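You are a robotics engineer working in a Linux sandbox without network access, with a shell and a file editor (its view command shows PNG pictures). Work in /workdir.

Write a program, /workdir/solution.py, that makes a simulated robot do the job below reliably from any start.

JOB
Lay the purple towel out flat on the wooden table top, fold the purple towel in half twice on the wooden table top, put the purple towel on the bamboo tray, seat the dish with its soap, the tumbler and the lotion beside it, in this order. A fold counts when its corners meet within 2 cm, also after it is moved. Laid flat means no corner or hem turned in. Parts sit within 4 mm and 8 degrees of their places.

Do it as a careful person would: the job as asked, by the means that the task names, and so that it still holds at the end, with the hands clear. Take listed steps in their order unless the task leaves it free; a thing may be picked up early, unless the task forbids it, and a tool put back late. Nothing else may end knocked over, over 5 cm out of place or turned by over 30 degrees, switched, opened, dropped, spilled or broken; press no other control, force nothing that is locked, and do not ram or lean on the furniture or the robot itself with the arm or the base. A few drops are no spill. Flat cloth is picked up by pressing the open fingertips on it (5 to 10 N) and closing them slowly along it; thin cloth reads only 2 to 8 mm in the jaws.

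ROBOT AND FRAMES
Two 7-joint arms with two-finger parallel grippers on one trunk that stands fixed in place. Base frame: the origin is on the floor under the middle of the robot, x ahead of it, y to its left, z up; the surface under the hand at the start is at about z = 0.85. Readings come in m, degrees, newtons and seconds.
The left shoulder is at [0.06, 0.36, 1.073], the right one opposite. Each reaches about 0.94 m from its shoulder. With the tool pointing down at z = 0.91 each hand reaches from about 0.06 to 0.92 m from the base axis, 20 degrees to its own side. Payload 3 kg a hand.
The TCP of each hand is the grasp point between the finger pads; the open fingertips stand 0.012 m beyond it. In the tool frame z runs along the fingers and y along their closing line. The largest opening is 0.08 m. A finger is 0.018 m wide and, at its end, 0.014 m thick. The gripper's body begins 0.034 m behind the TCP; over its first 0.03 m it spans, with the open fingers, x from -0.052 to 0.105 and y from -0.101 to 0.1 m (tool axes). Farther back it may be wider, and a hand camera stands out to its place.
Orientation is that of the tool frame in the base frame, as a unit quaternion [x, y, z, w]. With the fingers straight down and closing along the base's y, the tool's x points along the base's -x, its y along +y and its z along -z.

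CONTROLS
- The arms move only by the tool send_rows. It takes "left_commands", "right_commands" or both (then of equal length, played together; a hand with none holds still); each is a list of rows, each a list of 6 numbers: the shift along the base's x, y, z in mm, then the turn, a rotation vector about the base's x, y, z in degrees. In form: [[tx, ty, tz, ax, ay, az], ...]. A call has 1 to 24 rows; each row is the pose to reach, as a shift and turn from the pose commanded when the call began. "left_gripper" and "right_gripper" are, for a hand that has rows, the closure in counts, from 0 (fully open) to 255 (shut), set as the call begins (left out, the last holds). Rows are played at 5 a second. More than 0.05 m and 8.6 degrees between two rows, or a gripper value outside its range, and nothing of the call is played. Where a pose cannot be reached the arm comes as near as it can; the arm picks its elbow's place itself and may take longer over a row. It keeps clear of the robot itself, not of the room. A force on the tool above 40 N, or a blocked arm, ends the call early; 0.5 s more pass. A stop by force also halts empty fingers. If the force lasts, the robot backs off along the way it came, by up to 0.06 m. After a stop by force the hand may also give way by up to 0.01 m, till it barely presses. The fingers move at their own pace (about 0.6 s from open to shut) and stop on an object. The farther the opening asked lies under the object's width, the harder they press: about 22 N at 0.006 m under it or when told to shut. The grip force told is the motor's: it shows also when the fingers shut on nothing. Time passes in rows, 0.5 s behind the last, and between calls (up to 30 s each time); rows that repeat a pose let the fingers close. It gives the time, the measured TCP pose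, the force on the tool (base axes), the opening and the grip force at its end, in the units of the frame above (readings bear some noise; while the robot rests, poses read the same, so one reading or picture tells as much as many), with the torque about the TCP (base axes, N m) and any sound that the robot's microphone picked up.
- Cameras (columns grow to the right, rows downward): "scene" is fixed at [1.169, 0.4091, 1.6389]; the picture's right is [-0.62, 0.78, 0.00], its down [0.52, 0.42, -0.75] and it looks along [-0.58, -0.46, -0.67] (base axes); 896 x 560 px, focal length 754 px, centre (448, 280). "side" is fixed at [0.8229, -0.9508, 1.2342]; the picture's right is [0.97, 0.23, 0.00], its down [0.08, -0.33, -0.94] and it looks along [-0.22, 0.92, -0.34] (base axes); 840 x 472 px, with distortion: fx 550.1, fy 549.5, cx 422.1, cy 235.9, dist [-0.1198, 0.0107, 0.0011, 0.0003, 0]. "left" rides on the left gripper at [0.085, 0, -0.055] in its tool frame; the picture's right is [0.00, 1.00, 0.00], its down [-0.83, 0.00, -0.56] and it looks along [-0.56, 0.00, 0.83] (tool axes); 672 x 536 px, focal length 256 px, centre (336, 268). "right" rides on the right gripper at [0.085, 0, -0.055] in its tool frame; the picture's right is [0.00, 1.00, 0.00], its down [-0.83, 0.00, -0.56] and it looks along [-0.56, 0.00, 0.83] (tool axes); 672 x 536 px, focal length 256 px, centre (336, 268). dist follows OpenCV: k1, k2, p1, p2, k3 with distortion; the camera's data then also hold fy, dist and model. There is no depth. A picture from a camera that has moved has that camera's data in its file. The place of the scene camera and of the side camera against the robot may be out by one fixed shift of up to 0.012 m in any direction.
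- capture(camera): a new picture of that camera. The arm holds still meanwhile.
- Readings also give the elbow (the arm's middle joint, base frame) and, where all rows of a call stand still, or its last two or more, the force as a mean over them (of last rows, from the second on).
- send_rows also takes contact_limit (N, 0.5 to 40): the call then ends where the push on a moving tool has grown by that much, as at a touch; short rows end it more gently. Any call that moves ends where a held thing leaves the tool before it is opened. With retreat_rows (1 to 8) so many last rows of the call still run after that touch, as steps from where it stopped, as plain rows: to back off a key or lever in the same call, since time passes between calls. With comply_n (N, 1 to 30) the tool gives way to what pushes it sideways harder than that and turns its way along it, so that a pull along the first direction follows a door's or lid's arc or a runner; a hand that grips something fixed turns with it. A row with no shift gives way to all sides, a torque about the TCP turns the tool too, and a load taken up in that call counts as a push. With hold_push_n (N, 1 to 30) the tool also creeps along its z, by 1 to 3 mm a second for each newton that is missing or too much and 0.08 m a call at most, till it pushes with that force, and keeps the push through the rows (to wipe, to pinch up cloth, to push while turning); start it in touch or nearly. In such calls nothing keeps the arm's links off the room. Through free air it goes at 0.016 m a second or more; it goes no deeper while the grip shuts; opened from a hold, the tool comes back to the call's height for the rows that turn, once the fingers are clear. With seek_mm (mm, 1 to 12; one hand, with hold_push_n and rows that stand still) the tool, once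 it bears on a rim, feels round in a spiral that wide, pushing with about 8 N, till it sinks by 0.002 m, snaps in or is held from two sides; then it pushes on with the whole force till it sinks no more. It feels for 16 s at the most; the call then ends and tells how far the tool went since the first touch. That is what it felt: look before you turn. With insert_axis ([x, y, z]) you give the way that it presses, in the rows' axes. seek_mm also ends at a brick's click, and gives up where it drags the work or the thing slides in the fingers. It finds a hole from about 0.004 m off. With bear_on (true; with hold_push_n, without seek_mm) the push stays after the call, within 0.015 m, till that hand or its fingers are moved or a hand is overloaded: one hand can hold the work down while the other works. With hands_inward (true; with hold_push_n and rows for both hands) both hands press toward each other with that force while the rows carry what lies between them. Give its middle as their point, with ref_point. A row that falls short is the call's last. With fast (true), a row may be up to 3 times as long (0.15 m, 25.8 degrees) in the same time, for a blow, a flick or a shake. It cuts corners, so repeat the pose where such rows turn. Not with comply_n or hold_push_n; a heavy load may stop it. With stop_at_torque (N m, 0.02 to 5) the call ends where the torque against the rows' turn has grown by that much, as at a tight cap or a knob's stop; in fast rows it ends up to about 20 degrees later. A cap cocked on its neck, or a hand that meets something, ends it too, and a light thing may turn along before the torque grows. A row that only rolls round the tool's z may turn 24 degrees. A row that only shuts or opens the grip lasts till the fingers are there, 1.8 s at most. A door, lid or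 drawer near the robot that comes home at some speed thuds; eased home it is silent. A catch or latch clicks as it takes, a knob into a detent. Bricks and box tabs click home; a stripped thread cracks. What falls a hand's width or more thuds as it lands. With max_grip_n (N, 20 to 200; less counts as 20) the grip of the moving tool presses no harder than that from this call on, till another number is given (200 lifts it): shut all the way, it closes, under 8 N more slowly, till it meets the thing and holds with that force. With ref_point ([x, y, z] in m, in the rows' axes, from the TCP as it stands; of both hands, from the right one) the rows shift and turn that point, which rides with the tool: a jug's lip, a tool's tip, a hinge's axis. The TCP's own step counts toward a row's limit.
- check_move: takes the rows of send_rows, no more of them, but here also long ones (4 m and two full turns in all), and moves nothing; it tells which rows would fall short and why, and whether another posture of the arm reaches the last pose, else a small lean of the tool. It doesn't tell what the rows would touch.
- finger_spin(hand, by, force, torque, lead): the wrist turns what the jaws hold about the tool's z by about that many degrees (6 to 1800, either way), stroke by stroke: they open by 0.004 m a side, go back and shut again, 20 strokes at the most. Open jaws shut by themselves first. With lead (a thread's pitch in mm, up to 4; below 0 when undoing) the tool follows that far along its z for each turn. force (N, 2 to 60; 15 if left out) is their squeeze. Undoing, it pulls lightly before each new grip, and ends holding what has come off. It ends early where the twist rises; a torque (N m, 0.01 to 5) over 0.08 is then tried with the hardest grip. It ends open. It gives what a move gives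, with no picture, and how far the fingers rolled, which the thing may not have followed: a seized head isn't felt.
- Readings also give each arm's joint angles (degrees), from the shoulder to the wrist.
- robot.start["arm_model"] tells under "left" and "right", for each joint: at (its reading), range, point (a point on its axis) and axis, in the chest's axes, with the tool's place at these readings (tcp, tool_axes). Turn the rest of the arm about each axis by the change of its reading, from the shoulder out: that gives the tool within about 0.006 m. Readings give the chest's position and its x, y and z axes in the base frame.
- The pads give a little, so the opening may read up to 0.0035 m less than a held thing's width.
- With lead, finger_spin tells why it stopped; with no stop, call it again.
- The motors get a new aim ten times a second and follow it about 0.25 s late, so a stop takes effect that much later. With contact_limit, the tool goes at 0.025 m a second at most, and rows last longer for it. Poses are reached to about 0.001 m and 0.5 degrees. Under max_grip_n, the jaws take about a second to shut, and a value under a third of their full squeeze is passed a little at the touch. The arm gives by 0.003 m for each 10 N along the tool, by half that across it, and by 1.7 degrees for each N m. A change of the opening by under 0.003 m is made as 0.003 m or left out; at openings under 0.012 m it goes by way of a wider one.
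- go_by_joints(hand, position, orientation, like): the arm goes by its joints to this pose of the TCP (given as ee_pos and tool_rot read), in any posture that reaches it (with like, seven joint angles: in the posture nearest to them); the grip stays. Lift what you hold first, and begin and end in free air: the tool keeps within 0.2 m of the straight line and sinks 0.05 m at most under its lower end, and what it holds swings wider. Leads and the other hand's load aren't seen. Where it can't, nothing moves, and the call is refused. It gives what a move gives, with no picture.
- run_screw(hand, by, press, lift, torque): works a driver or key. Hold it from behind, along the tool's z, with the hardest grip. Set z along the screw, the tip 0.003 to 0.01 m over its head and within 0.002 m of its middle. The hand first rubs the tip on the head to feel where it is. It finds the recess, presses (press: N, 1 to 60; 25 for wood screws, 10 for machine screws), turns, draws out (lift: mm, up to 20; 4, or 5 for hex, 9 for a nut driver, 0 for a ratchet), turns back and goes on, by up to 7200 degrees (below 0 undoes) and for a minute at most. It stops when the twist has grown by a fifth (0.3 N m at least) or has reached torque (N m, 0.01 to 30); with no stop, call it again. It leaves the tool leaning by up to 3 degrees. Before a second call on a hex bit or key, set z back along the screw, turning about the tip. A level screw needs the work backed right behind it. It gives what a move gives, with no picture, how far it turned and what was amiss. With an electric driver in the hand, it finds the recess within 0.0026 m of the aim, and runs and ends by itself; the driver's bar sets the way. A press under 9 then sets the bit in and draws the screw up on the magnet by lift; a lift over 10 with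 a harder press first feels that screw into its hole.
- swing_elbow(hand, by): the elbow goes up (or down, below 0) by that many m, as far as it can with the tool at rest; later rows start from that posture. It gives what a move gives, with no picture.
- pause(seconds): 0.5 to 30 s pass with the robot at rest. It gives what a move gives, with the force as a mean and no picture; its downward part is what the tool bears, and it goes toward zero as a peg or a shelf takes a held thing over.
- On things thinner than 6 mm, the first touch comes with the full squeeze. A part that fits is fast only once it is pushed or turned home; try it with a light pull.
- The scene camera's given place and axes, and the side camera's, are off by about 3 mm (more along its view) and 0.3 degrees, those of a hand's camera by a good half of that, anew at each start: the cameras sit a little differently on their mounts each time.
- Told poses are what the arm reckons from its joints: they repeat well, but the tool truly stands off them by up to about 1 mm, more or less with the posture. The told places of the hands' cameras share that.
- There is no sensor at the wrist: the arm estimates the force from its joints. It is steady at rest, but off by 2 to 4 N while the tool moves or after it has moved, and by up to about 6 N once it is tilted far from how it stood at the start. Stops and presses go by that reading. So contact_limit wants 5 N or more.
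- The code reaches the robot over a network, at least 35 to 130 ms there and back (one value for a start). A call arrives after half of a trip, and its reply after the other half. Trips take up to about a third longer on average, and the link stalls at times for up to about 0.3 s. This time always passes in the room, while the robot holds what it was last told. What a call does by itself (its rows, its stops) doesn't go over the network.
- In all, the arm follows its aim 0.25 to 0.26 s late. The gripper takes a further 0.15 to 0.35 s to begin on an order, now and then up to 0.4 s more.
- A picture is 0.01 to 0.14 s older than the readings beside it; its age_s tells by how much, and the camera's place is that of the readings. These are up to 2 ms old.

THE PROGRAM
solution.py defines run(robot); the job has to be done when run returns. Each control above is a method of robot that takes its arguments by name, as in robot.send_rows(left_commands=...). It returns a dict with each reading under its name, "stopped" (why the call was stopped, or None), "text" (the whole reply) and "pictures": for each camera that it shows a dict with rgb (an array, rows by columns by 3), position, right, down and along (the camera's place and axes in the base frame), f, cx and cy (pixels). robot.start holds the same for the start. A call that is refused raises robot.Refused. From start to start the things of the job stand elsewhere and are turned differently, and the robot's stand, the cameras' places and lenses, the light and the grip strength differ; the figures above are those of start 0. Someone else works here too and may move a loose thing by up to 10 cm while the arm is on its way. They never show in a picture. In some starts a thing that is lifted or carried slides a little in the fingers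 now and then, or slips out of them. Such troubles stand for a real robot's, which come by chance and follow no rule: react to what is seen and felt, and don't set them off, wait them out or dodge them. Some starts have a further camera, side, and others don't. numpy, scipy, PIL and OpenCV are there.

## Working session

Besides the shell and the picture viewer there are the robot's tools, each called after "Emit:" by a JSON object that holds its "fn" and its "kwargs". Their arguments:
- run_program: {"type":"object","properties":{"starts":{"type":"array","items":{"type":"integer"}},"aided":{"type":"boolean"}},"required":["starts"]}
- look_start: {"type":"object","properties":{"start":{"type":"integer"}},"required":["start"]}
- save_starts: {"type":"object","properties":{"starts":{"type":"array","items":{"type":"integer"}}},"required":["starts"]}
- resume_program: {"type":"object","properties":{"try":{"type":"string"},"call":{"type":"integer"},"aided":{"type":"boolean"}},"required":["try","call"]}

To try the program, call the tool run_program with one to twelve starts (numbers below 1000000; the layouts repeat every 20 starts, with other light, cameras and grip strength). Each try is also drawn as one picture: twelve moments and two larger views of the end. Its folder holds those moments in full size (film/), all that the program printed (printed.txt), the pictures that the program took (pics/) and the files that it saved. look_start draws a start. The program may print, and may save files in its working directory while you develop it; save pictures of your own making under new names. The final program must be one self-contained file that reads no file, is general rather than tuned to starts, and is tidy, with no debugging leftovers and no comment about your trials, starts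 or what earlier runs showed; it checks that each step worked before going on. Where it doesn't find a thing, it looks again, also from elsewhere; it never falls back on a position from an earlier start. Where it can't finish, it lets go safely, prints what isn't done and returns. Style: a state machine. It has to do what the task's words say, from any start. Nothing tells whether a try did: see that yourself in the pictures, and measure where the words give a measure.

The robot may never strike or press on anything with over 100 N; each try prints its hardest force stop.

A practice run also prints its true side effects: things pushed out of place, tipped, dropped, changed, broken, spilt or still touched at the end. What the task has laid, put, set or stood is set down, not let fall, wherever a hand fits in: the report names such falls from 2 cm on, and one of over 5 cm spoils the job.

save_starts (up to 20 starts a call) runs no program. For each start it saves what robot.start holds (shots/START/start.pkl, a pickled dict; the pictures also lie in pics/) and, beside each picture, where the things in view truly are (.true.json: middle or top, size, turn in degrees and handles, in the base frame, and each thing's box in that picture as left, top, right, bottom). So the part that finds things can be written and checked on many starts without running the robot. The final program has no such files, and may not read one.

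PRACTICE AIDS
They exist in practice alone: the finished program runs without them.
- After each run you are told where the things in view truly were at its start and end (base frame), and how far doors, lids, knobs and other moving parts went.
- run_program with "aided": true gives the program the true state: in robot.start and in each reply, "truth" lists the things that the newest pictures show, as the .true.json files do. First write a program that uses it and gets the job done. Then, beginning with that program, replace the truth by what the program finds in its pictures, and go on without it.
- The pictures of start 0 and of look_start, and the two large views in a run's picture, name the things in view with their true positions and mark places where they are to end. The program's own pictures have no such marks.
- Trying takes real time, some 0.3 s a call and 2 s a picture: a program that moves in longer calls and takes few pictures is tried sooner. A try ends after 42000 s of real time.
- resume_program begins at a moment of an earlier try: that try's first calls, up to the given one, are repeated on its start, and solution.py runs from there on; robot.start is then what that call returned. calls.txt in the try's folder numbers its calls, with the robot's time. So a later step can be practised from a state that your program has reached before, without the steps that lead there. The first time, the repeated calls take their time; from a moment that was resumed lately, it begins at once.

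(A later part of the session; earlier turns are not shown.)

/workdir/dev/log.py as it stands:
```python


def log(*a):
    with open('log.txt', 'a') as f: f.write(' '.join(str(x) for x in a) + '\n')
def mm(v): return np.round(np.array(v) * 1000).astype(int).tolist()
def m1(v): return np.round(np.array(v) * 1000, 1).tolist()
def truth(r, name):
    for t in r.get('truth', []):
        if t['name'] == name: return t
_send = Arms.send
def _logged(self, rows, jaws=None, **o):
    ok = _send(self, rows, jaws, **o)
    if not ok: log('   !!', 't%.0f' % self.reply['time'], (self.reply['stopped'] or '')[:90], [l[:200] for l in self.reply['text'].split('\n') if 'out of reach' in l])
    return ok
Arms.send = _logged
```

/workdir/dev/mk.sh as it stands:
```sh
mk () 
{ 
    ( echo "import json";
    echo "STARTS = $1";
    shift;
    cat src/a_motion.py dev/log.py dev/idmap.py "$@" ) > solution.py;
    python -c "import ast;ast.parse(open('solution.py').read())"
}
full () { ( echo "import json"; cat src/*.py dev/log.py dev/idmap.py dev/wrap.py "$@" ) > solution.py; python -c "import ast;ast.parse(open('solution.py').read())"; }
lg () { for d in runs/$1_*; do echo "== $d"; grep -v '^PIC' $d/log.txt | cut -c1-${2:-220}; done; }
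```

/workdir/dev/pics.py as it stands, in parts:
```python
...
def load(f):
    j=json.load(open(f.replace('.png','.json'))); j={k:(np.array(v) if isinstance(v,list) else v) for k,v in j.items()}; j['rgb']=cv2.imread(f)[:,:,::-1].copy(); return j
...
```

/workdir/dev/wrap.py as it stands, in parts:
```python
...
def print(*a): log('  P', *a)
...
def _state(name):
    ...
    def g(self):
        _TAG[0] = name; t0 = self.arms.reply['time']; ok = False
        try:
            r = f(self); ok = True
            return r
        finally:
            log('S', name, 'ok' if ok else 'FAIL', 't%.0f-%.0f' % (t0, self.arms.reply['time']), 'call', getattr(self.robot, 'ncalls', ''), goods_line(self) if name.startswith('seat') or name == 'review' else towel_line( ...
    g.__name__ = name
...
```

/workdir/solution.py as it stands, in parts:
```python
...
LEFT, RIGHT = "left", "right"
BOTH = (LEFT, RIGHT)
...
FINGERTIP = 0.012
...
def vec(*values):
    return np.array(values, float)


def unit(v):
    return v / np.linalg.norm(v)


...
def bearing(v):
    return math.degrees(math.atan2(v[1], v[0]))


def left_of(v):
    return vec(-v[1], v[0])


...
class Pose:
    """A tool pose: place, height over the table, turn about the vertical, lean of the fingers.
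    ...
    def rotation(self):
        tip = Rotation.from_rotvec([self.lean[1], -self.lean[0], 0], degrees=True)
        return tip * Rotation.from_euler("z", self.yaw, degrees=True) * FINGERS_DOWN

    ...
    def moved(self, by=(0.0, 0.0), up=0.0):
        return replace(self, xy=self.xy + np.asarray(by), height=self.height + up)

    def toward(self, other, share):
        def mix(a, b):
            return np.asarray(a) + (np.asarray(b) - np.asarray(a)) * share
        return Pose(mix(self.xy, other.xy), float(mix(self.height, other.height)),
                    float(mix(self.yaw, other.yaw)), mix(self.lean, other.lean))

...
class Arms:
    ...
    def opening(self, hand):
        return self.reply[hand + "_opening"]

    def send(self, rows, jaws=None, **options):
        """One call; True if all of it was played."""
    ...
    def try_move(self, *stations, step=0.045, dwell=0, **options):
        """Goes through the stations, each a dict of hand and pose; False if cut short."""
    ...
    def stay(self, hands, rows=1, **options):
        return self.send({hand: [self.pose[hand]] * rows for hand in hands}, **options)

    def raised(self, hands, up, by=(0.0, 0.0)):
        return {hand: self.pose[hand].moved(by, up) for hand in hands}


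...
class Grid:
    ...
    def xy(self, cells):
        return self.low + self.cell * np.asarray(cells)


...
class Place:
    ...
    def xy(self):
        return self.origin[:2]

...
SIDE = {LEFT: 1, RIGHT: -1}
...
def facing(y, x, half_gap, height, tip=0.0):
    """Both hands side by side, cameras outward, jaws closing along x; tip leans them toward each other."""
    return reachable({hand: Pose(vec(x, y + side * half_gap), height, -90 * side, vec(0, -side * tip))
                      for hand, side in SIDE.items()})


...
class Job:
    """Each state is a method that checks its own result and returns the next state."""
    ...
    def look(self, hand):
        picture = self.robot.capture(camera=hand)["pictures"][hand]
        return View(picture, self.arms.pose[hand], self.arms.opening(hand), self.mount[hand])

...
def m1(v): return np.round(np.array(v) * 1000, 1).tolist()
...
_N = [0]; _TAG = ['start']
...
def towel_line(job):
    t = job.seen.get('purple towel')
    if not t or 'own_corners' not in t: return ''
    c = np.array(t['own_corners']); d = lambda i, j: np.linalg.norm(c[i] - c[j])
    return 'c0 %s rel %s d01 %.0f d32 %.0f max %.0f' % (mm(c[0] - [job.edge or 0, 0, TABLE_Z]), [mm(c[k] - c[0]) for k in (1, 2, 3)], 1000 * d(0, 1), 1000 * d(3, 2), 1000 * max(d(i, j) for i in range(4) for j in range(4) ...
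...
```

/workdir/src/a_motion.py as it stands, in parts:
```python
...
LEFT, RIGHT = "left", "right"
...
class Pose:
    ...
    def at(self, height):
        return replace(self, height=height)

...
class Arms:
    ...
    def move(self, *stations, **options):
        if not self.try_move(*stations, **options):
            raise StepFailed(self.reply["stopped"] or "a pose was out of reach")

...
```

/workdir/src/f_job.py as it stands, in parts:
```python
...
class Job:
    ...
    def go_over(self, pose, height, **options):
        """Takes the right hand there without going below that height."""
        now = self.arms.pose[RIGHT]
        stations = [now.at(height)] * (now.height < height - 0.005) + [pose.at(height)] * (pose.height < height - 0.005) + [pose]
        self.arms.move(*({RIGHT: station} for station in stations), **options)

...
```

```bash
cd /workdir; source dev/mk.sh; lg 023 200 | head -230
```

```text
== runs/023_start0
start 0
S survey ok t0-8 call <function Robot.__getattr__.<locals>.call at 0x7f3c4755e7a0> c0 [176, 144, 3] rel [[8, -1, 18], [-38, 278, 24], [-112, 270, 0]] d01 20 d32 78 max 297
S bring_towel ok t8-26 call <function Robot.__getattr__.<locals>.call at 0x7f3c5bd03c40> c0 [149, -83, 3] rel [[7, -3, 18], [-8, 284, 24], [-82, 284, 0]] d01 20 d32 78 max 301
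   pinch 0.03 [4.4, 4.0]
S spread_towel FAIL t26-49 call <function Robot.__getattr__.<locals>.call at 0x7f3c5bd03c40> c0 [26, -145, 3] rel [[328, 30, 0], [362, 285, 3], [14, 298, 0]] d01 329 d32 348 max 461
  P spread_towel: the towel does not lie flat
S bring_towel FAIL t51-58 call <function Robot.__getattr__.<locals>.call at 0x7f3c5bd03c40> c0 [26, -145, 3] rel [[328, 30, 0], [362, 285, 3], [14, 298, 0]] d01 329 d32 348 max 461
  P bring_towel: the towel is not wholly in view
S bring_towel FAIL t60-64 call <function Robot.__getattr__.<locals>.call at 0x7f3c5bd03c40> c0 [26, -145, 3] rel [[328, 30, 0], [362, 285, 3], [14, 298, 0]] d01 329 d32 348 max 461
  P bring_towel: the towel is not wholly in view
   !! t70  ['left hand out of reach, approached as far as the arm can: row 2 (row 2: the arm is stretched; short by 0.011 m and 0.0 degrees)']
S bring_towel FAIL t66-70 call <function Robot.__getattr__.<locals>.call at 0x7f3c5bd03c40> c0 [26, -145, 3] rel [[328, 30, 0], [362, 285, 3], [14, 298, 0]] d01 329 d32 348 max 461
  P bring_towel: a pose was out of reach
  P Not done: lay the towel flat, fold it once, fold it twice, put it on the tray, seat the dish, seat the soap, seat the tumbler, seat the lotion
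   grasp dish h 0.02 p 0 -89>0
S seat_dish FAIL t74-77 call <function Robot.__getattr__.<locals>.call at 0x7f3c475e9f80> dish [-207.0, 111.0, 14.0] y1 | soap [-204.0, 7.0, 17.0] y-54 | tumbler [-202.0, -75.0, 44.0] y-89 | lotion [-
Traceback (most recent call last):
  File "solution.py", line 1383, in run
    if first == 'survey' or ('seat the dish' in job.todo and job.tray): job.run(getattr(job, first))
                                                                        ~~~~~~~^^^^^^^^^^^^^^^^^^^^^
  File "solution.py", line 861, in run
    state = state()
  File "solution.py", line 1362, in g
    r = f(self); ok = True
  File "solution.py", line 1164, in seat_dish
    self.seat(DISH)
    ~~~~~~~~~^^^^^^
  File "solution.py", line 1225, in seat
    held = self.take(grasp, overview)
  File "solution.py", line 1236, in take
    self.go_over(pose.at(over), 0.12, jaws=grasp.width + 0.02)
    ~~~~~~~~~~~~^^^^^^^^^^^^^^^^^^^^^^^^^^^^^^^^^^^^^^^^^^^^^^
  File "solution.py", line 1198, in go_over
    stations = [now.at(height)] * (now.height < height - 0.005) + [pose.at(height)] * (pose.height < height - 0.005) + [pose]
                                                                  ~~~~~~~~~~~~~~~~~~^~~~~~~~~~~~~~~~~~~~~~~~~~~~~~~~
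TypeError: can't multiply sequence by non-int of type 'numpy.bool'

cpu 4
== runs/023_start1
start 1
S survey ok t0-8 call <function Robot.__getattr__.<locals>.call at 0x7fe92cea7d80> c0 [89, 209, 3] rel [[7, -3, 18], [26, 280, 25], [-48, 288, 0]] d01 20 d32 79 max 297
S bring_towel ok t8-12 call <function Robot.__getattr__.<locals>.call at 0x7fe941603c40> c0 [89, 209, 3] rel [[7, -3, 18], [26, 280, 25], [-48, 288, 0]] d01 20 d32 79 max 297
   pinch 0.03 [4.4, 4.4]
S spread_towel ok t12-37 call <function Robot.__getattr__.<locals>.call at 0x7fe941603c40> c0 [36, -26, 3] rel [[351, 13, 2], [352, 301, 2], [-3, 299, 0]] d01 351 d32 355 max 463
   pinch 0.045 [4.8, 4.3]
S fold_once ok t37-60 call <function Robot.__getattr__.<locals>.call at 0x7fe941603c40> c0 [46, -20, 8] rel [[6, 6, -5], [3, 297, -5], [0, 291, 2]] d01 10 d32 10 max 297
S turn_strip ok t60-73 call <function Robot.__getattr__.<locals>.call at 0x7fe941603c40> c0 [323, -9, 8] rel [[-5, 7, -5], [-301, 19, -5], [-294, 16, 2]] d01 10 d32 10 max 302
   pinch 0.06 [11.2, 11.7]
S fold_twice ok t73-95 call <function Robot.__getattr__.<locals>.call at 0x7fe941603c40> c0 [61, 2, 3] rel [[-14, 14, 3], [-25, 6, 5], [-11, -1, 15]] d01 20 d32 19 max 26
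S swing_packet ok t95-104 call <function Robot.__getattr__.<locals>.call at 0x7fe941603c40> c0 [61, 2, 3] rel [[-14, 14, 3], [-25, 6, 5], [-11, -1, 15]] d01 20 d32 19 max 26
   pinch 0.08 [18.9]
S carry_towel ok t104-122 call <function Robot.__getattr__.<locals>.call at 0x7fe941603c40> c0 [208, -98, 9] rel [[14, 13, 5], [-2, 18, 3], [-9, 5, 14]] d01 20 d32 18 max 26
   grasp dish h 0.02 p 0 88>180
S seat_dish FAIL t122-124 call <function Robot.__getattr__.<locals>.call at 0x7fe92cef1b20> dish [-199.0, 94.0, 14.0] y-2 | soap [-202.0, -10.0, 17.0] y-57 | tumbler [-205.0, -92.0, 44.0] y-92 | lotio
Traceback (most recent call last):
  File "solution.py", line 1383, in run
    if first == 'survey' or ('seat the dish' in job.todo and job.tray): job.run(getattr(job, first))
                                                                        ~~~~~~~^^^^^^^^^^^^^^^^^^^^^
  File "solution.py", line 861, in run
    state = state()
  File "solution.py", line 1362, in g
    r = f(self); ok = True
  File "solution.py", line 1164, in seat_dish
    self.seat(DISH)
    ~~~~~~~~~^^^^^^
  File "solution.py", line 1225, in seat
    held = self.take(grasp, overview)
  File "solution.py", line 1236, in take
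    self.go_over(pose.at(over), 0.12, jaws=grasp.width + 0.02)
    ~~~~~~~~~~~~^^^^^^^^^^^^^^^^^^^^^^^^^^^^^^^^^^^^^^^^^^^^^^
  File "solution.py", line 1198, in go_over
    stations = [now.at(height)] * (now.height < height - 0.005) + [pose.at(height)] * (pose.height < height - 0.005) + [pose]
                                                                  ~~~~~~~~~~~~~~~~~~^~~~~~~~~~~~~~~~~~~~~~~~~~~~~~~~
TypeError: can't multiply sequence by non-int of type 'numpy.bool'

   grasp dish h 0.02 p 0 88>180
S seat_dish FAIL t124-125 call <function Robot.__getattr__.<locals>.call at 0x7fe941603c40> dish [-199.0, 94.0, 14.0] y-2 | soap [-202.0, -10.0, 17.0] y-57 | tumbler [-205.0, -92.0, 44.0] y-92 | lotio
Traceback (most recent call last):
  File "solution.py", line 1383, in run
    if first == 'survey' or ('seat the dish' in job.todo and job.tray): job.run(getattr(job, first))
                                                                        ~~~~~~~^^^^^^^^^^^^^^^^^^^^^
  File "solution.py", line 861, in run
    state = state()
  File "solution.py", line 1362, in g
    r = f(self); ok = True
  File "solution.py", line 1164, in seat_dish
    self.seat(DISH)
    ~~~~~~~~~^^^^^^
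  File "solution.py", line 1225, in seat
    held = self.take(grasp, overview)
  File "solution.py", line 1236, in take
    self.go_over(pose.at(over), 0.12, jaws=grasp.width + 0.02)
    ~~~~~~~~~~~~^^^^^^^^^^^^^^^^^^^^^^^^^^^^^^^^^^^^^^^^^^^^^^
  File "solution.py", line 1198, in go_over
    stations = [now.at(height)] * (now.height < height - 0.005) + [pose.at(height)] * (pose.height < height - 0.005) + [pose]
                                                                  ~~~~~~~~~~~~~~~~~~^~~~~~~~~~~~~~~~~~~~~~~~~~~~~~~~
TypeError: can't multiply sequence by non-int of type 'numpy.bool'

cpu 5
== runs/023_start10
start 10
S survey ok t0-7 call <function Robot.__getattr__.<locals>.call at 0x7f8f700c67a0> c0 [186, 233, 3] rel [[7, -1, 18], [-38, 279, 25], [-112, 270, 0]] d01 19 d32 79 max 297
S bring_towel ok t7-23 call <function Robot.__getattr__.<locals>.call at 0x7f8f848bfc40> c0 [145, -4, 3] rel [[7, -3, 18], [-5, 281, 24], [-80, 283, 0]] d01 20 d32 79 max 299
   pinch 0.03 [0.5, 4.3]
   pinch 0.034 [6.5, 4.3]
   pinch 0.038000000000000006 [4.6, 7.8]
S spread_towel FAIL t23-61 call <function Robot.__getattr__.<locals>.call at 0x7f8f848bfc40> c0 [145, -4, 3] rel [[7, -3, 18], [-5, 281, 24], [-80, 283, 0]] d01 20 d32 79 max 299
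  P spread_towel: the hem's corners could not be pinched alone
S bring_towel ok t64-69 call <function Robot.__getattr__.<locals>.call at 0x7f8f848bfc40> c0 [127, -8, 3] rel [[19, -8, 14], [10, 285, 18], [-71, 285, 0]] d01 25 d32 83 max 307
   pinch 0.03 [4.3, 7.6]
   pinch 0.027 [4.6, 6.2]
S spread_towel FAIL t69-104 call <function Robot.__getattr__.<locals>.call at 0x7f8f848bfc40> c0 [159, -111, 48] rel [[206, 41, -32], [208, 335, -41], [-110, 232, -45]] d01 212 d32 334 max 396
  P spread_towel: the towel does not lie flat
S bring_towel FAIL t107-114 call <function Robot.__getattr__.<locals>.call at 0x7f8f848bfc40> c0 [159, -111, 48] rel [[206, 41, -32], [208, 335, -41], [-110, 232, -45]] d01 212 d32 334 max 396
  P bring_towel: the towel is not wholly in view
S bring_towel FAIL t116-121 call <function Robot.__getattr__.<locals>.call at 0x7f8f7015c900> c0 [159, -111, 48] rel [[206, 41, -32], [208, 335, -41], [-110, 232, -45]] d01 212 d32 334 max 396
  P bring_towel: the towel is not wholly in view
  P Not done: lay the towel flat, fold it once, fold it twice, put it on the tray, seat the dish, seat the soap, seat the tumbler, seat the lotion
   grasp dish h 0.02 p 0 87>0
S seat_dish FAIL t124-127 call <function Robot.__getattr__.<locals>.call at 0x7f8f7014be20> dish [-203.0, 117.0, 14.0] y-3 | soap [-209.0, 13.0, 17.0] y-58 | tumbler [-214.0, -69.0, 44.0] y-93 | lotio
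Traceback (most recent call last):
  File "solution.py", line 1383, in run
    if first == 'survey' or ('seat the dish' in job.todo and job.tray): job.run(getattr(job, first))
                                                                        ~~~~~~~^^^^^^^^^^^^^^^^^^^^^
  File "solution.py", line 861, in run
    state = state()
  File "solution.py", line 1362, in g
    r = f(self); ok = True
  File "solution.py", line 1164, in seat_dish
    self.seat(DISH)
    ~~~~~~~~~^^^^^^
  File "solution.py", line 1225, in seat
    held = self.take(grasp, overview)
  File "solution.py", line 1236, in take
    self.go_over(pose.at(over), 0.12, jaws=grasp.width + 0.02)
    ~~~~~~~~~~~~^^^^^^^^^^^^^^^^^^^^^^^^^^^^^^^^^^^^^^^^^^^^^^
  File "solution.py", line 1198, in go_over
    stations = [now.at(height)] * (now.height < height - 0.005) + [pose.at(height)] * (pose.height < height - 0.005) + [pose]
                                                                  ~~~~~~~~~~~~~~~~~~^~~~~~~~~~~~~~~~~~~~~~~~~~~~~~~~
TypeError: can't multiply sequence by non-int of type 'numpy.bool'

cpu 5
== runs/023_start12
start 12
S survey ok t0-8 call <function Robot.__getattr__.<locals>.call at 0x7f33a41ca7a0> c0 [155, 301, 3] rel [[7, -3, 18], [59, 275, 25], [-13, 292, 0]] d01 20 d32 78 max 296
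S bring_towel ok t8-23 call <function Robot.__getattr__.<locals>.call at 0x7f33b8903c40> c0 [140, 113, 3] rel [[8, -4, 18], [6, 284, 24], [-69, 288, 0]] d01 20 d32 79 max 303
   pinch 0.03 [3.8, 3.8]
S spread_towel ok t23-48 call <function Robot.__getattr__.<locals>.call at 0x7f33b8903c40> c0 [53, 10, 3] rel [[356, 22, 2], [347, 316, 4], [-12, 299, 0]] d01 357 d32 359 max 469
   pinch 0.045 [3.8, 0.0]
S fold_once FAIL t48-63 call <function Robot.__getattr__.<locals>.call at 0x7f33b8903c40> c0 [66, 10, 3] rel [[346, 26, 2], [324, 319, 4], [-14, 298, 0]] d01 347 d32 339 max 455
  P fold_once: the middle line was not caught
S bring_towel FAIL t66-74 call <function Robot.__getattr__.<locals>.call at 0x7f33b8903c40> c0 [66, 10, 3] rel [[346, 26, 2], [324, 319, 4], [-14, 298, 0]] d01 347 d32 339 max 455
  P bring_towel: the towel is not wholly in view
S bring_towel FAIL t76-81 call <function Robot.__getattr__.<locals>.call at 0x7f33b8903c40> c0 [66, 10, 3] rel [[346, 26, 2], [324, 319, 4], [-14, 298, 0]] d01 347 d32 339 max 455
  P bring_towel: the towel is not wholly in view
S bring_towel FAIL t83-89 call <function Robot.__getattr__.<locals>.call at 0x7f33a4251d00> c0 [66, 10, 3] rel [[346, 26, 2], [324, 319, 4], [-14, 298, 0]] d01 347 d32 339 max 455
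  P bring_towel: the towel is not wholly in view
  P Not done: fold it once, fold it twice, put it on the tray, seat the dish, seat the soap, seat the tumbler, seat the lotion
   grasp dish h 0.02 p 0 87>0
S seat_dish FAIL t92-95 call <function Robot.__getattr__.<locals>.call at 0x7f33a4260040> dish [-198.0, 107.0, 14.0] y-3 | soap [-204.0, 3.0, 17.0] y-58 | tumbler [-209.0, -79.0, 44.0] y-93 | lotion [
Traceback (most recent call last):
  File "solution.py", line 1383, in run
    if first == 'survey' or ('seat the dish' in job.todo and job.tray): job.run(getattr(job, first))
                                                                        ~~~~~~~^^^^^^^^^^^^^^^^^^^^^
  File "solution.py", line 861, in run
    state = state()
  File "solution.py", line 1362, in g
    r = f(self); ok = True
  File "solution.py", line 1164, in seat_dish
    self.seat(DISH)
    ~~~~~~~~~^^^^^^
  File "solution.py", line 1225, in seat
    held = self.take(grasp, overview)
  File "solution.py", line 1236, in take
    self.go_over(pose.at(over), 0.12, jaws=grasp.width + 0.02)
    ~~~~~~~~~~~~^^^^^^^^^^^^^^^^^^^^^^^^^^^^^^^^^^^^^^^^^^^^^^
  File "solution.py", line 1198, in go_over
    stations = [now.at(height)] * (now.height < height - 0.005) + [pose.at(height)] * (pose.height < height - 0.005) + [pose]
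                                                                  ~~~~~~~~~~~~~~~~~~^~~~~~~~~~~~~~~~~~~~~~~~~~~~~~~~
TypeError: can't multiply sequence by non-int of type 'numpy.bool'

cpu 4
== runs/023_start13
start 13
S survey ok t0-8 call <function Robot.__getattr__.<locals>.call at 0x7f14255da7a0> c0 [136, 222, 3] rel [[6, -5, 18], [88, 267, 24], [18, 291, 0]] d01 20 d32 78 max 297
S bring_towel ok t8-11 call <function Robot.__getattr__.<locals>.call at 0x7f1439da3c40> c0 [136, 222, 3] rel [[6, -5, 18], [88, 267, 24], [18, 291, 0]] d01 20 d32 78 max 297
   pinch 0.03 [4.6, 4.3]
S spread_towel ok t11-36 call <function Robot.__getattr__.<locals>.call at 0x7f1439da3c40> c0 [36, -78, 3] rel [[354, 12, 2], [350, 300, 1], [-3, 298, 1]] d01 354 d32 353 max 461
   pinch 0.045 [4.6, 4.3]
S fold_once ok t36-59 call <function Robot.__getattr__.<locals>.call at 0x7f1439da3c40> c0 [46, -72, 8] rel [[6, 6, -5], [4, 298, -5], [-1, 291, 2]] d01 10 d32 11 max 298
S turn_strip ok t59-71 call <function Robot.__getattr__.<locals>.call at 0x7f1439da3c40> c0 [325, -59, 8] rel [[-6, 6, -5], [-301, 18, -5], [-294, 13, 2]] d01 10 d32 11 max 302
   pinch 0.06 [11.9, 11.3]
S fold_twice ok t71-91 call <function Robot.__getattr__.<locals>.call at 0x7f1439da3c40> c0 [68, -48, 3] rel [[-20, 21, 1], [-28, 6, 0], [-10, -5, 9]] d01 29 d32 23 max 29
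S swing_packet ok t91-101 call <function Robot.__getattr__.<locals>.call at 0x7f1439da3c40> c0 [68, -48, 3] rel [[-20, 21, 1], [-28, 6, 0], [-10, -5, 9]] d01 29 d32 23 max 29
   pinch 0.08 [20.0]
S carry_towel ok t101-119 call <function Robot.__getattr__.<locals>.call at 0x7f1439da3c40> c0 [201, -187, 9] rel [[22, 21, 0], [2, 28, 0], [-8, 10, 8]] d01 30 d32 22 max 33
   grasp dish h 0.02 p 0 -88>0
S seat_dish FAIL t119-121 call <function Robot.__getattr__.<locals>.call at 0x7f1425669b20> dish [-222.0, 108.0, 14.0] y2 | soap [-225.0, 27.0, 17.0] y98 | tumbler [-216.0, -78.0, 44.0] y-88 | lotion 
Traceback (most recent call last):
  File "solution.py", line 1383, in run
    if first == 'survey' or ('seat the dish' in job.todo and job.tray): job.run(getattr(job, first))
                                                                        ~~~~~~~^^^^^^^^^^^^^^^^^^^^^
  File "solution.py", line 861, in run
    state = state()
  File "solution.py", line 1362, in g
    r = f(self); ok = True
  File "solution.py", line 1164, in seat_dish
    self.seat(DISH)
    ~~~~~~~~~^^^^^^
  File "solution.py", line 1225, in seat
    held = self.take(grasp, overview)
  File "solution.py", line 1236, in take
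    self.go_over(pose.at(over), 0.12, jaws=grasp.width + 0.02)
    ~~~~~~~~~~~~^^^^^^^^^^^^^^^^^^^^^^^^^^^^^^^^^^^^^^^^^^^^^^
  File "solution.py", line 1198, in go_over
    stations = [now.at(height)] * (now.height < height - 0.005) + [pose.at(height)] * (pose.height < height - 0.005) + [pose]
                                                                  ~~~~~~~~~~~~~~~~~~^~~~~~~~~~~~~~~~~~~~~~~~~~~~~~~~
TypeError: can't multiply sequence by non-int of type 'numpy.bool'

   grasp dish h 0.02 p 0 -88>0
S seat_dish FAIL t121-122 call <function Robot.__getattr__.<locals>.call at 0x7f1439da3c40> dish [-222.0, 108.0, 14.0] y2 | soap [-225.0, 27.0, 17.0] y98 | tumbler [-216.0, -78.0, 44.0] y-88 | lotion 
Traceback (most recent call last):
  File "solution.py", line 1383, in run
    if first == 'survey' or ('seat the dish' in job.todo and job.tray): job.run(getattr(job, first))
                                                                        ~~~~~~~^^^^^^^^^^^^^^^^^^^^^
  File "solution.py", line 861, in run
    state = state()
  File "solution.py", line 1362, in g
    r = f(self); ok = True
```

```bash
cd /workdir; sed -i "s/'call', getattr(self.robot, 'ncalls', ''), //" dev/wrap.py
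cat >> dev/mk.sh <<'EOF'
lg () { for d in runs/$1*; do echo "== $d"; egrep '^(S |  P|   [a-z!]|[A-Za-z]*Error)' $d/log.txt | sed 's/call <[^>]*> //' | cut -c1-${2:-220}; done; }
EOF
source dev/mk.sh; for s in 15 17 19 2 4 8; do lg 023_start$s 150 | awk -v s=$s '/^== /{p=($2=="runs/023_start" s)} p' | egrep -v 'seat_dish|TypeErr|grasp dish|survey|swing'; done; lg 023_start6 250
```

```text
== runs/023_start15
S bring_towel ok t6-19 call <function Robot.__getattr__.<locals>.call at 0x7f130a503c40> c0 [143, 83, 3] rel [[8, -5, 17], [6, 285, 24], [-69, 289, 0]
   pinch 0.03 [4.1, 3.5]
S spread_towel ok t19-44 call <function Robot.__getattr__.<locals>.call at 0x7f130a503c40> c0 [34, -31, 3] rel [[351, 12, 1], [353, 300, 2], [-1, 297,
   pinch 0.045 [4.1, 6.7]
S fold_once ok t44-70 call <function Robot.__getattr__.<locals>.call at 0x7f130a503c40> c0 [46, -21, 8] rel [[5, 8, -5], [3, 298, -5], [-1, 291, 1]] d
S turn_strip ok t70-82 call <function Robot.__getattr__.<locals>.call at 0x7f130a503c40> c0 [325, -7, 8] rel [[-8, 5, -5], [-302, 16, -5], [-295, 12, 
   pinch 0.06 [10.5, 11.1]
S fold_twice ok t82-104 call <function Robot.__getattr__.<locals>.call at 0x7f130a503c40> c0 [59, 8, 3] rel [[-14, 16, 4], [-22, 1, 2], [-9, -8, 10]] 
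   pinch 0.08 [17.8]
S carry_towel ok t111-130 call <function Robot.__getattr__.<locals>.call at 0x7f130a503c40> c0 [204, -135, 9] rel [[16, 18, 1], [-3, 26, 0], [-12, 13,
== runs/023_start17
S bring_towel ok t10-24 call <function Robot.__getattr__.<locals>.call at 0x7f9900f03c40> c0 [148, -48, 3] rel [[7, -3, 18], [4, 280, 24], [-71, 286, 
   pinch 0.03 [4.2, 4.2]
S spread_towel ok t24-52 call <function Robot.__getattr__.<locals>.call at 0x7f9900f03c40> c0 [41, -130, 3] rel [[347, 11, 1], [344, 305, 3], [-3, 299
   pinch 0.045 [7.3, 6.4]
S fold_once ok t52-78 call <function Robot.__getattr__.<locals>.call at 0x7f9900f03c40> c0 [44, -111, 8] rel [[8, -2, -5], [3, 289, -5], [18, 291, 3]]
S turn_strip ok t78-91 call <function Robot.__getattr__.<locals>.call at 0x7f9900f03c40> c0 [317, -111, 8] rel [[2, 7, -5], [-292, 19, -5], [-292, 34,
   pinch 0.06 [8.7, 8.7]
S fold_twice ok t91-112 call <function Robot.__getattr__.<locals>.call at 0x7f9900f03c40> c0 [74, -100, 3] rel [[-25, 19, 1], [-28, 3, 0], [-22, 6, 12
   pinch 0.08 [18.2]
S carry_towel ok t122-142 call <function Robot.__getattr__.<locals>.call at 0x7f9900f03c40> c0 [198, -229, 9] rel [[16, 26, 1], [-4, 27, 0], [-1, 20, 
== runs/023_start19
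S bring_towel ok t7-23 call <function Robot.__getattr__.<locals>.call at 0x7f85c6b87c40> c0 [142, -5, 3] rel [[8, -3, 18], [5, 284, 24], [-70, 287, 0]
   pinch 0.03 [4.1, 3.4]
S spread_towel ok t23-46 call <function Robot.__getattr__.<locals>.call at 0x7f85c6b87c40> c0 [23, -67, 3] rel [[351, -2, 2], [367, 285, 1], [13, 299,
   pinch 0.045 [6.1, 7.0]
S fold_once ok t46-71 call <function Robot.__getattr__.<locals>.call at 0x7f85c6b87c40> c0 [52, -75, 7] rel [[7, 10, -4], [0, 303, -4], [-4, 294, 1]] 
S turn_strip ok t71-84 call <function Robot.__getattr__.<locals>.call at 0x7f85c6b87c40> c0 [325, -58, 7] rel [[-9, 7, -4], [-306, 18, -4], [-297, 13,
   pinch 0.06 [9.5, 10.5]
S fold_twice ok t84-106 call <function Robot.__getattr__.<locals>.call at 0x7f85c6b87c40> c0 [65, -49, 3] rel [[-14, 20, 3], [-22, 3, 1], [-9, -6, 9]]
   pinch 0.08 [17.7]
S carry_towel ok t114-132 call <function Robot.__getattr__.<locals>.call at 0x7f85c6b87c40> c0 [207, -188, 9] rel [[19, 17, 1], [0, 29, 0], [-9, 15, 7
== runs/023_start2
S bring_towel ok t9-13 call <function Robot.__getattr__.<locals>.call at 0x7fd6aa093c40> c0 [120, 86, 3] rel [[6, -4, 18], [74, 271, 24], [3, 292, 0]]
   pinch 0.03 [4.7, 4.3]
S spread_towel ok t13-40 call <function Robot.__getattr__.<locals>.call at 0x7fd6aa093c40> c0 [35, -157, 3] rel [[352, 12, 2], [352, 300, 2], [-3, 299
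   pinch 0.045 [7.0, 4.7]
S fold_once ok t40-67 call <function Robot.__getattr__.<locals>.call at 0x7fd6aa093c40> c0 [46, -150, 8] rel [[6, 6, -5], [2, 298, -5], [-2, 292, 2]] 
S turn_strip ok t67-81 call <function Robot.__getattr__.<locals>.call at 0x7fd6aa093c40> c0 [323, -161, 8] rel [[-5, 6, -5], [-300, 23, -5], [-294, 18
   pinch 0.06 [10.9, 11.3]
S fold_twice ok t81-105 call <function Robot.__getattr__.<locals>.call at 0x7fd6aa093c40> c0 [65, -153, 3] rel [[-16, 22, 2], [-28, 18, 3], [-15, 8, 1
   pinch 0.08 [17.9]
S carry_towel ok t113-132 call <function Robot.__getattr__.<locals>.call at 0x7fd695926fc0> c0 [193, -277, 9] rel [[22, 15, 3], [12, 23, 6], [3, 11, 1
== runs/023_start4
S bring_towel ok t6-18 call <function Robot.__getattr__.<locals>.call at 0x7f22d4603c40> c0 [123, 72, 3] rel [[4, -12, 17], [31, 279, 24], [-44, 292, 
   pinch 0.03 [4.3, 4.1]
S spread_towel ok t18-43 call <function Robot.__getattr__.<locals>.call at 0x7f22d4603c40> c0 [40, -33, 3] rel [[347, 13, 2], [347, 306, 1], [-7, 298,
   pinch 0.045 [7.3, 7.8]
S fold_once ok t43-69 call <function Robot.__getattr__.<locals>.call at 0x7f22d4603c40> c0 [42, -18, 7] rel [[6, 10, -4], [13, 304, -4], [1, 292, 0]] 
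S turn_strip ok t69-83 call <function Robot.__getattr__.<locals>.call at 0x7f22d4603c40> c0 [324, -10, 7] rel [[-10, 7, -4], [-306, 25, -4], [-295, 12
   pinch 0.06 [10.8, 9.5]
S fold_twice ok t83-106 call <function Robot.__getattr__.<locals>.call at 0x7f22d4603c40> c0 [72, 2, 3] rel [[1, 7, 5], [-34, 2, 0], [-20, -7, 9]] d01
   pinch 0.08 [18.6]
S carry_towel ok t114-132 call <function Robot.__getattr__.<locals>.call at 0x7f22d4603c40> c0 [197, -122, 9] rel [[11, 2, 5], [10, 38, 0], [5, 21, 10
== runs/023_start8
S bring_towel ok t8-23 call <function Robot.__getattr__.<locals>.call at 0x7f9bc47ebc40> c0 [144, 44, 3] rel [[7, -3, 18], [-2, 282, 24], [-77, 284, 0
   pinch 0.03 [4.1, 4.8]
S spread_towel ok t23-51 call <function Robot.__getattr__.<locals>.call at 0x7f9bc47ebc40> c0 [37, -28, 3] rel [[350, 14, 2], [349, 301, 1], [-4, 298,
   pinch 0.045 [4.1, 4.1]
S fold_once ok t51-77 call <function Robot.__getattr__.<locals>.call at 0x7f9bc47ebc40> c0 [45, -18, 8] rel [[5, 7, -5], [5, 299, -5], [0, 291, 1]] d0
S turn_strip ok t77-89 call <function Robot.__getattr__.<locals>.call at 0x7f9bc47ebc40> c0 [325, -6, 8] rel [[-7, 6, -5], [-303, 16, -5], [-296, 11, 
   pinch 0.06 [9.4, 8.6]
S fold_twice ok t89-111 call <function Robot.__getattr__.<locals>.call at 0x7f9bc47ebc40> c0 [74, -8, 3] rel [[-4, 9, 5], [-35, 11, 0], [-20, 3, 12]] 
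   pinch 0.08 [17.3]
S carry_towel ok t120-138 call <function Robot.__getattr__.<locals>.call at 0x7f9bc47ebc40> c0 [201, -119, 9] rel [[8, 7, 3], [7, 36, 0], [-1, 19, 12]
== runs/023_start6
S survey ok t0-7 call <function Robot.__getattr__.<locals>.call at 0x7f3f0c08e7a0> c0 [138, 309, 3] rel [[6, -3, 18], [60, 275, 25], [-13, 292, 0]] d01 19 d32 79 max 296
S bring_towel ok t7-20 call <function Robot.__getattr__.<locals>.call at 0x7f3f2088bc40> c0 [142, 41, 3] rel [[7, -3, 18], [1, 281, 24], [-74, 284, 0]] d01 20 d32 79 max 299
   pinch 0.03 [7.5, 3.9]
   pinch 0.027 [6.6, 3.9]
   pinch 0.024 [7.2, 6.0]
S spread_towel FAIL t20-59 call <function Robot.__getattr__.<locals>.call at 0x7f3f2088bc40> c0 [142, 41, 3] rel [[7, -3, 18], [1, 281, 24], [-74, 284, 0]] d01 20 d32 79 max 299
  P spread_towel: the hem's corners could not be pinched alone
S bring_towel ok t62-66 call <function Robot.__getattr__.<locals>.call at 0x7f3f2088bc40> c0 [145, 41, 3] rel [[11, -8, 20], [-2, 286, 16], [-92, 282, 0]] d01 24 d32 91 max 308
   pinch 0.03 [8.1, 4.5]
   pinch 0.027 [7.2, 3.9]
   pinch 0.024 [7.2, 3.9]
S spread_towel FAIL t66-96 call <function Robot.__getattr__.<locals>.call at 0x7f3f2088bc40> c0 [145, 41, 3] rel [[11, -8, 20], [-2, 286, 16], [-92, 282, 0]] d01 24 d32 91 max 308
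  P spread_towel: the hem's corners could not be pinched alone
S bring_towel ok t98-104 call <function Robot.__getattr__.<locals>.call at 0x7f3f2088bc40> c0 [143, 42, 3] rel [[16, -8, 20], [-5, 285, 19], [-97, 279, 0]] d01 27 d32 94 max 309
   pinch 0.03 [8.1, 4.5]
   pinch 0.027 [8.7, 3.6]
   pinch 0.024 [8.7, 2.4]
S spread_towel FAIL t104-144 call <function Robot.__getattr__.<locals>.call at 0x7f3f2088bc40> c0 [143, 42, 3] rel [[16, -8, 20], [-5, 285, 19], [-97, 279, 0]] d01 27 d32 94 max 309
  P spread_towel: the hem's corners could not be pinched alone
S bring_towel ok t146-153 call <function Robot.__getattr__.<locals>.call at 0x7f3f2088bc40> c0 [136, 43, 3] rel [[21, -6, 16], [-1, 285, 15], [-95, 277, 0]] d01 27 d32 96 max 306
   pinch 0.03 [0.0, 4.2]
   pinch 0.034 [0.0, 4.2]
   pinch 0.038000000000000006 [3.9, 4.2]
S spread_towel ok t153-198 call <function Robot.__getattr__.<locals>.call at 0x7f3f2088bc40> c0 [32, -8, 3] rel [[357, -10, 3], [366, 281, 2], [25, 298, 0]] d01 357 d32 341 max 461
   pinch 0.045 [6.3, 6.0]
S fold_once ok t198-224 call <function Robot.__getattr__.<locals>.call at 0x7f3f2088bc40> c0 [44, -19, 8] rel [[8, 2, -5], [-2, 292, -5], [10, 292, 1]] d01 10 d32 13 max 292
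S turn_strip ok t224-238 call <function Robot.__getattr__.<locals>.call at 0x7f3f0c12fec0> c0 [319, -9, 8] rel [[-1, 7, -5], [-296, 14, -5], [-295, 27, 1]] d01 9 d32 14 max 296
   pinch 0.06 [9.3, 8.1]
S fold_twice ok t238-261 call <function Robot.__getattr__.<locals>.call at 0x7f3f0c12fec0> c0 [75, -5, 3] rel [[-30, 22, 1], [-35, 5, 0], [-21, 7, 12]] d01 37 d32 19 max 37
S swing_packet ok t261-268 call <function Robot.__getattr__.<locals>.call at 0x7f3f0c12fec0> c0 [75, -5, 3] rel [[-30, 22, 1], [-35, 5, 0], [-21, 7, 12]] d01 37 d32 19 max 37
   pinch 0.08 [15.9]
S carry_towel ok t268-287 call <function Robot.__getattr__.<locals>.call at 0x7f3f0c12e020> c0 [192, -147, 9] rel [[22, 34, 0], [1, 33, 0], [8, 23, 12]] d01 40 d32 17 max 40
   grasp dish h 0.02 p 0 85>-1
S seat_dish FAIL t287-289 call <function Robot.__getattr__.<locals>.call at 0x7f3f0c12c4a0> dish [-195.0, 113.0, 14.0] y-5 | soap [-203.0, 9.0, 17.0] y-60 | tumbler [-210.0, -73.0, 44.0] y-95 | lotion [-215.0, -138.0, 44.0] y-95
TypeError: can't multiply sequence by non-int of type 'numpy.bool'
   grasp dish h 0.02 p 0 85>-1
S seat_dish FAIL t289-290 call <function Robot.__getattr__.<locals>.call at 0x7f3f0c104680> dish [-195.0, 113.0, 14.0] y-5 | soap [-203.0, 9.0, 17.0] y-60 | tumbler [-210.0, -73.0, 44.0] y-95 | lotion [-215.0, -138.0, 44.0] y-95
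TypeError: can't multiply sequence by non-int of type 'numpy.bool'
```

```bash
cd /workdir; python - <<'EOF'
p='src/f_job.py'; s=open(p).read()
old=s[s.index("        stations = [now.at(height)] *"):s.index("        self.arms.move(*({RIGHT: station}")]
s=s.replace(old,"        stations = [end.at(height) for end in (now, pose) if end.height < height - 0.005] + [pose]\n")
open(p,'w').write(s)
EOF
ls runs/012_start2/pics | head -5; ls runs/023_start13/pics | head -4; grep -n "" runs/023_start13/calls.txt | sed -n 40,60p | cut -c1-150; python - <<'EOF'
import pickle,numpy as np
for s in (2,13,1,17):
    st=pickle.load(open(f'/workdir/shots/{s}/start.pkl','rb'))
    print(s,{k:np.round(v['position'],2).tolist() for k,v in st['pictures'].items() if k in('scene','side')})
EOF
```

```text
000_left.json
000_left.png
000_right.json
000_right.png
000_scene.json
000_left.json
000_left.png
000_right.json
000_right.png
40:40 59.0 s capture
41:41 62.4 s send_rows
42:42 63.5 s send_rows
43:43 64.9 s send_rows
44:44 68.4 s send_rows
45:45 69.4 s send_rows
46:46 71.0 s send_rows
47:47 71.1 s capture
48:48 71.2 s capture
49:49 72.5 s send_rows
50:50 72.6 s capture
51:51 72.7 s capture
52:52 73.7 s send_rows
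53:53 75.0 s send_rows
54:54 77.6 s send_rows
55:55 78.3 s send_rows
56:56 81.8 s send_rows
57:57 83.4 s send_rows
58:58 86.9 s send_rows
59:59 88.5 s send_rows
60:60 89.4 s send_rows
2 {'scene': [1.17, -0.01, 1.68], 'side': [0.79, -0.9, 1.29]}
13 {'scene': [1.05, 0.35, 1.7], 'side': [0.25, -0.82, 1.33]}
1 {'scene': [0.37, -0.69, 1.52], 'side': [1.24, -0.46, 1.35]}
17 {'scene': [1.34, 0.05, 1.66], 'side': [0.26, -0.8, 1.36]}
```

```bash
cd /workdir; cat > dev/s1.py <<'EOF'


def scooping(hand, blade, height, opening, lean=45, tip=8):
    pose = Pose(blade, height, -90 * SIDE[hand], vec(lean, -SIDE[hand] * tip))
    offset = pose.rotation.apply([0, -SIDE[hand] * opening / 2, FINGERTIP])
    return pose.moved(-offset[:2], -offset[2])


def snap(job, tag, cams=('side',)):
    for cam in cams:
        if cam in BOTH:
            _TAG[0] = tag; job.look(cam)
        else:
            r = job.robot.capture(camera=cam); _N[0] += 1
            log('PIC', _N[0], tag, cam, '{}')
            for t in r.get('truth', []): job.seen[t['name']] = t
    log('S', tag, 't%.0f' % job.arms.reply['time'], [m1(job.arms.opening(h)) for h in BOTH], towel_line(job))


def corners(job):
    return np.array(job.seen['purple towel']['own_corners'])[:, :2]


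def run(robot):
    job = Job(robot); arms = job.arms; job.edge = edge = EDGE
    if SLIDE:
        snap(job, 'before', ('scene',))
        c = corners(job)
        arms.try_move({LEFT: arms.pose[LEFT].moved((edge - 0.022 - c[2:, 0].mean(), 0))}, step=0.016, hold_push_n=5)
        arms.move(arms.raised([LEFT], 0.06))
        y = arms.pose[LEFT].xy[1]
        arms.move(facing(y, edge + 0.1, 0.085, 0.15))
    snap(job, 'overhang', ('scene', 'side', 'left'))
    c = corners(job)
    near, far = c[2:].mean(axis=0), c[:2].mean(axis=0)
    along = unit(far - near); side = left_of(along)
    hem = {RIGHT: near + 0.022 * side, LEFT: near + 0.152 * side}
    def blades(x, h, op, **k): return {hand: scooping(hand, vec(x, hem[hand][1]), h, op, **k) for hand in BOTH}
    arms.move(blades(edge - 0.04, 0.05, 0.08), blades(edge - 0.036, -0.028, 0.08), jaws=0.08)
    arms.move(blades(edge - 0.006, -0.028, 0.08), step=0.015)
    snap(job, 'under', ('side', 'left'))
    arms.move(blades(edge - 0.005, 0.004, 0.08), step=0.01)
    snap(job, 'ramp', ('side', 'left'))
    a, b = blades(edge - 0.005, 0.004, 0.08), blades(edge - 0.005, 0.004, 0.01)
    arms.send({h: [a[h].toward(b[h], s) for s in (0.1, 0.4, 0.7, 1, 1, 1)] for h in BOTH}, jaws=0)
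    snap(job, 'shut', ('side', 'left', 'right'))
    def at(s, h, lean):
        return {hand: Pose(hem[hand] + s * along, h, bearing(along) - 90 * SIDE[hand], lean * along - SIDE[hand] * 8 * side) for hand in BOTH}
    L = np.linalg.norm(far - near)
    arms.move(at(0.055, 0.075, 35), at(0.145, 0.15, 10), step=0.02)
    snap(job, 'top', ('side', 'left'))
    arms.move(at(L - 0.07, 0.085, 0), at(L - 0.022, 0.038, 0), step=0.015)
    snap(job, 'down', ('side', 'left', 'right'))
    arms.stay(BOTH, jaws=0.04)
    snap(job, 'open', ('side', 'right'))
    arms.move(arms.raised(BOTH, 0.003, 0.04 * along), arms.raised(BOTH, 0.1, 0.04 * along), step=0.02)
    snap(job, 'done', ('side', 'scene', 'right'))
EOF
cat >> dev/mk.sh <<'EOF'
ex () { P="$1"; shift; full "$@"; echo "$P" | tr ';' '\n' >> solution.py; python -c "import ast;ast.parse(open('solution.py').read())"; }
EOF
source dev/mk.sh; ex "EDGE=0.375;SLIDE=True" dev/s1.py
```

```text
(no output)
```

Emit:
{"fn": "resume_program", "kwargs": {"try": "023_start13", "call": 44, "aided": true}}

```text
start 13: the program ran to its end; ended at 92 s after 32 calls; force stops 0; side effects: none; picture: runs/024_start13/film.png
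truly, at the start (base frame, m): purple towel middle [0.53, 0.363, 0.862], its own corners [[0.511, 0.222, 0.853], [0.517, 0.217, 0.871], [0.599, 0.489, 0.877], [0.529, 0.513, 0.853]], 31% lying open; wooden table top top [0.785, -0.2, 0.85], turned -90.0 degrees; bamboo tray top [0.665, -0.217, 0.856], turned -90.0 degrees; ribbed soap dish middle [0.443, -0.162, 0.864], turned 2.0 degrees; guest soap middle [0.44, -0.243, 0.867], turned 98.0 degrees; teal tumbler middle [0.449, -0.348, 0.894], turned -88.0 degrees; guest lotion bottle middle [0.444, -0.42, 0.894], turned -165.0 degrees; worn brush head middle [0.898, 0.1, 1.043], turned -90.0 degrees; toothbrush button middle [0.885, 0.1, 0.95], slid to -0.0 (shut 0.0, open 0.003); foundation brush middle [0.81, 0.257, 0.857], turned 87.0 degrees; electric toothbrush middle [0.9, 0.1, 0.925], turned -90.0 degrees; new brush head middle [0.862, 0.05, 0.892], turned 90.0 degrees; powder brush middle [0.85, 0.257, 0.86], turned 94.0 degrees; guest goods tray middle [0.447, -0.274, 0.854], turned -88.0 degrees; pink tablet middle [0.73, 0.414, 0.857], turned 90.0 degrees; bamboo guest tray middle [0.665, -0.27, 0.863], turned -90.0 degrees
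truly, at the end (base frame, m): purple towel middle [0.586, 0.032, 0.862], its own corners [[0.655, -0.06, 0.858], [0.649, -0.054, 0.853], [0.652, -0.054, 0.875], [0.657, -0.056, 0.864]], 28% lying open; wooden table top top [0.785, -0.2, 0.85], turned -90.0 degrees; bamboo tray top [0.665, -0.217, 0.856], turned -90.0 degrees; ribbed soap dish middle [0.443, -0.162, 0.864], turned 2.0 degrees; guest soap middle [0.44, -0.243, 0.867], turned 98.0 degrees; teal tumbler middle [0.449, -0.348, 0.894], turned -88.0 degrees; guest lotion bottle middle [0.444, -0.42, 0.894], turned -165.0 degrees; toothbrush button middle [0.885, 0.1, 0.95], slid to -0.0 (shut 0.0, open 0.003); new brush head middle [0.862, 0.05, 0.892], turned 90.0 degrees; worn brush head middle [0.898, 0.1, 1.043], turned -90.0 degrees; electric toothbrush middle [0.9, 0.1, 0.925], turned -90.0 degrees; foundation brush middle [0.81, 0.257, 0.857], turned 87.0 degrees; bamboo guest tray middle [0.665, -0.27, 0.863], turned -90.0 degrees; powder brush middle [0.85, 0.257, 0.86], turned 94.0 degrees; battery tester middle [0.97, -0.085, 0.867], turned -90.0 degrees; battery tester button middle [0.978, -0.104, 0.874], slid to -0.0 (shut 0.0, open 0.003)
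truly, parts that move: toothbrush button slides from 0 (shut) to 3 (open) mm: -0 at the start, -0 to -0 on the way, -0 at the end; nail lamp start button slides from 0 (shut) to 3 (open) mm: -0 at the start, -0 to -0 on the way, -0 at the end; tweezers leg turns from 6 (shut) to 0 (open) degrees: -0 at the start, -0 to -0 on the way, -0 at the end; battery tester button slides from 0 (shut) to 3 (open) mm: -0 at the start, -0 to -0 on the way, -0 at the end; brush washer start button slides from 0 (shut) to 3 (open) mm: -0 at the start, -0 to -0 on the way, -0 at the end
```

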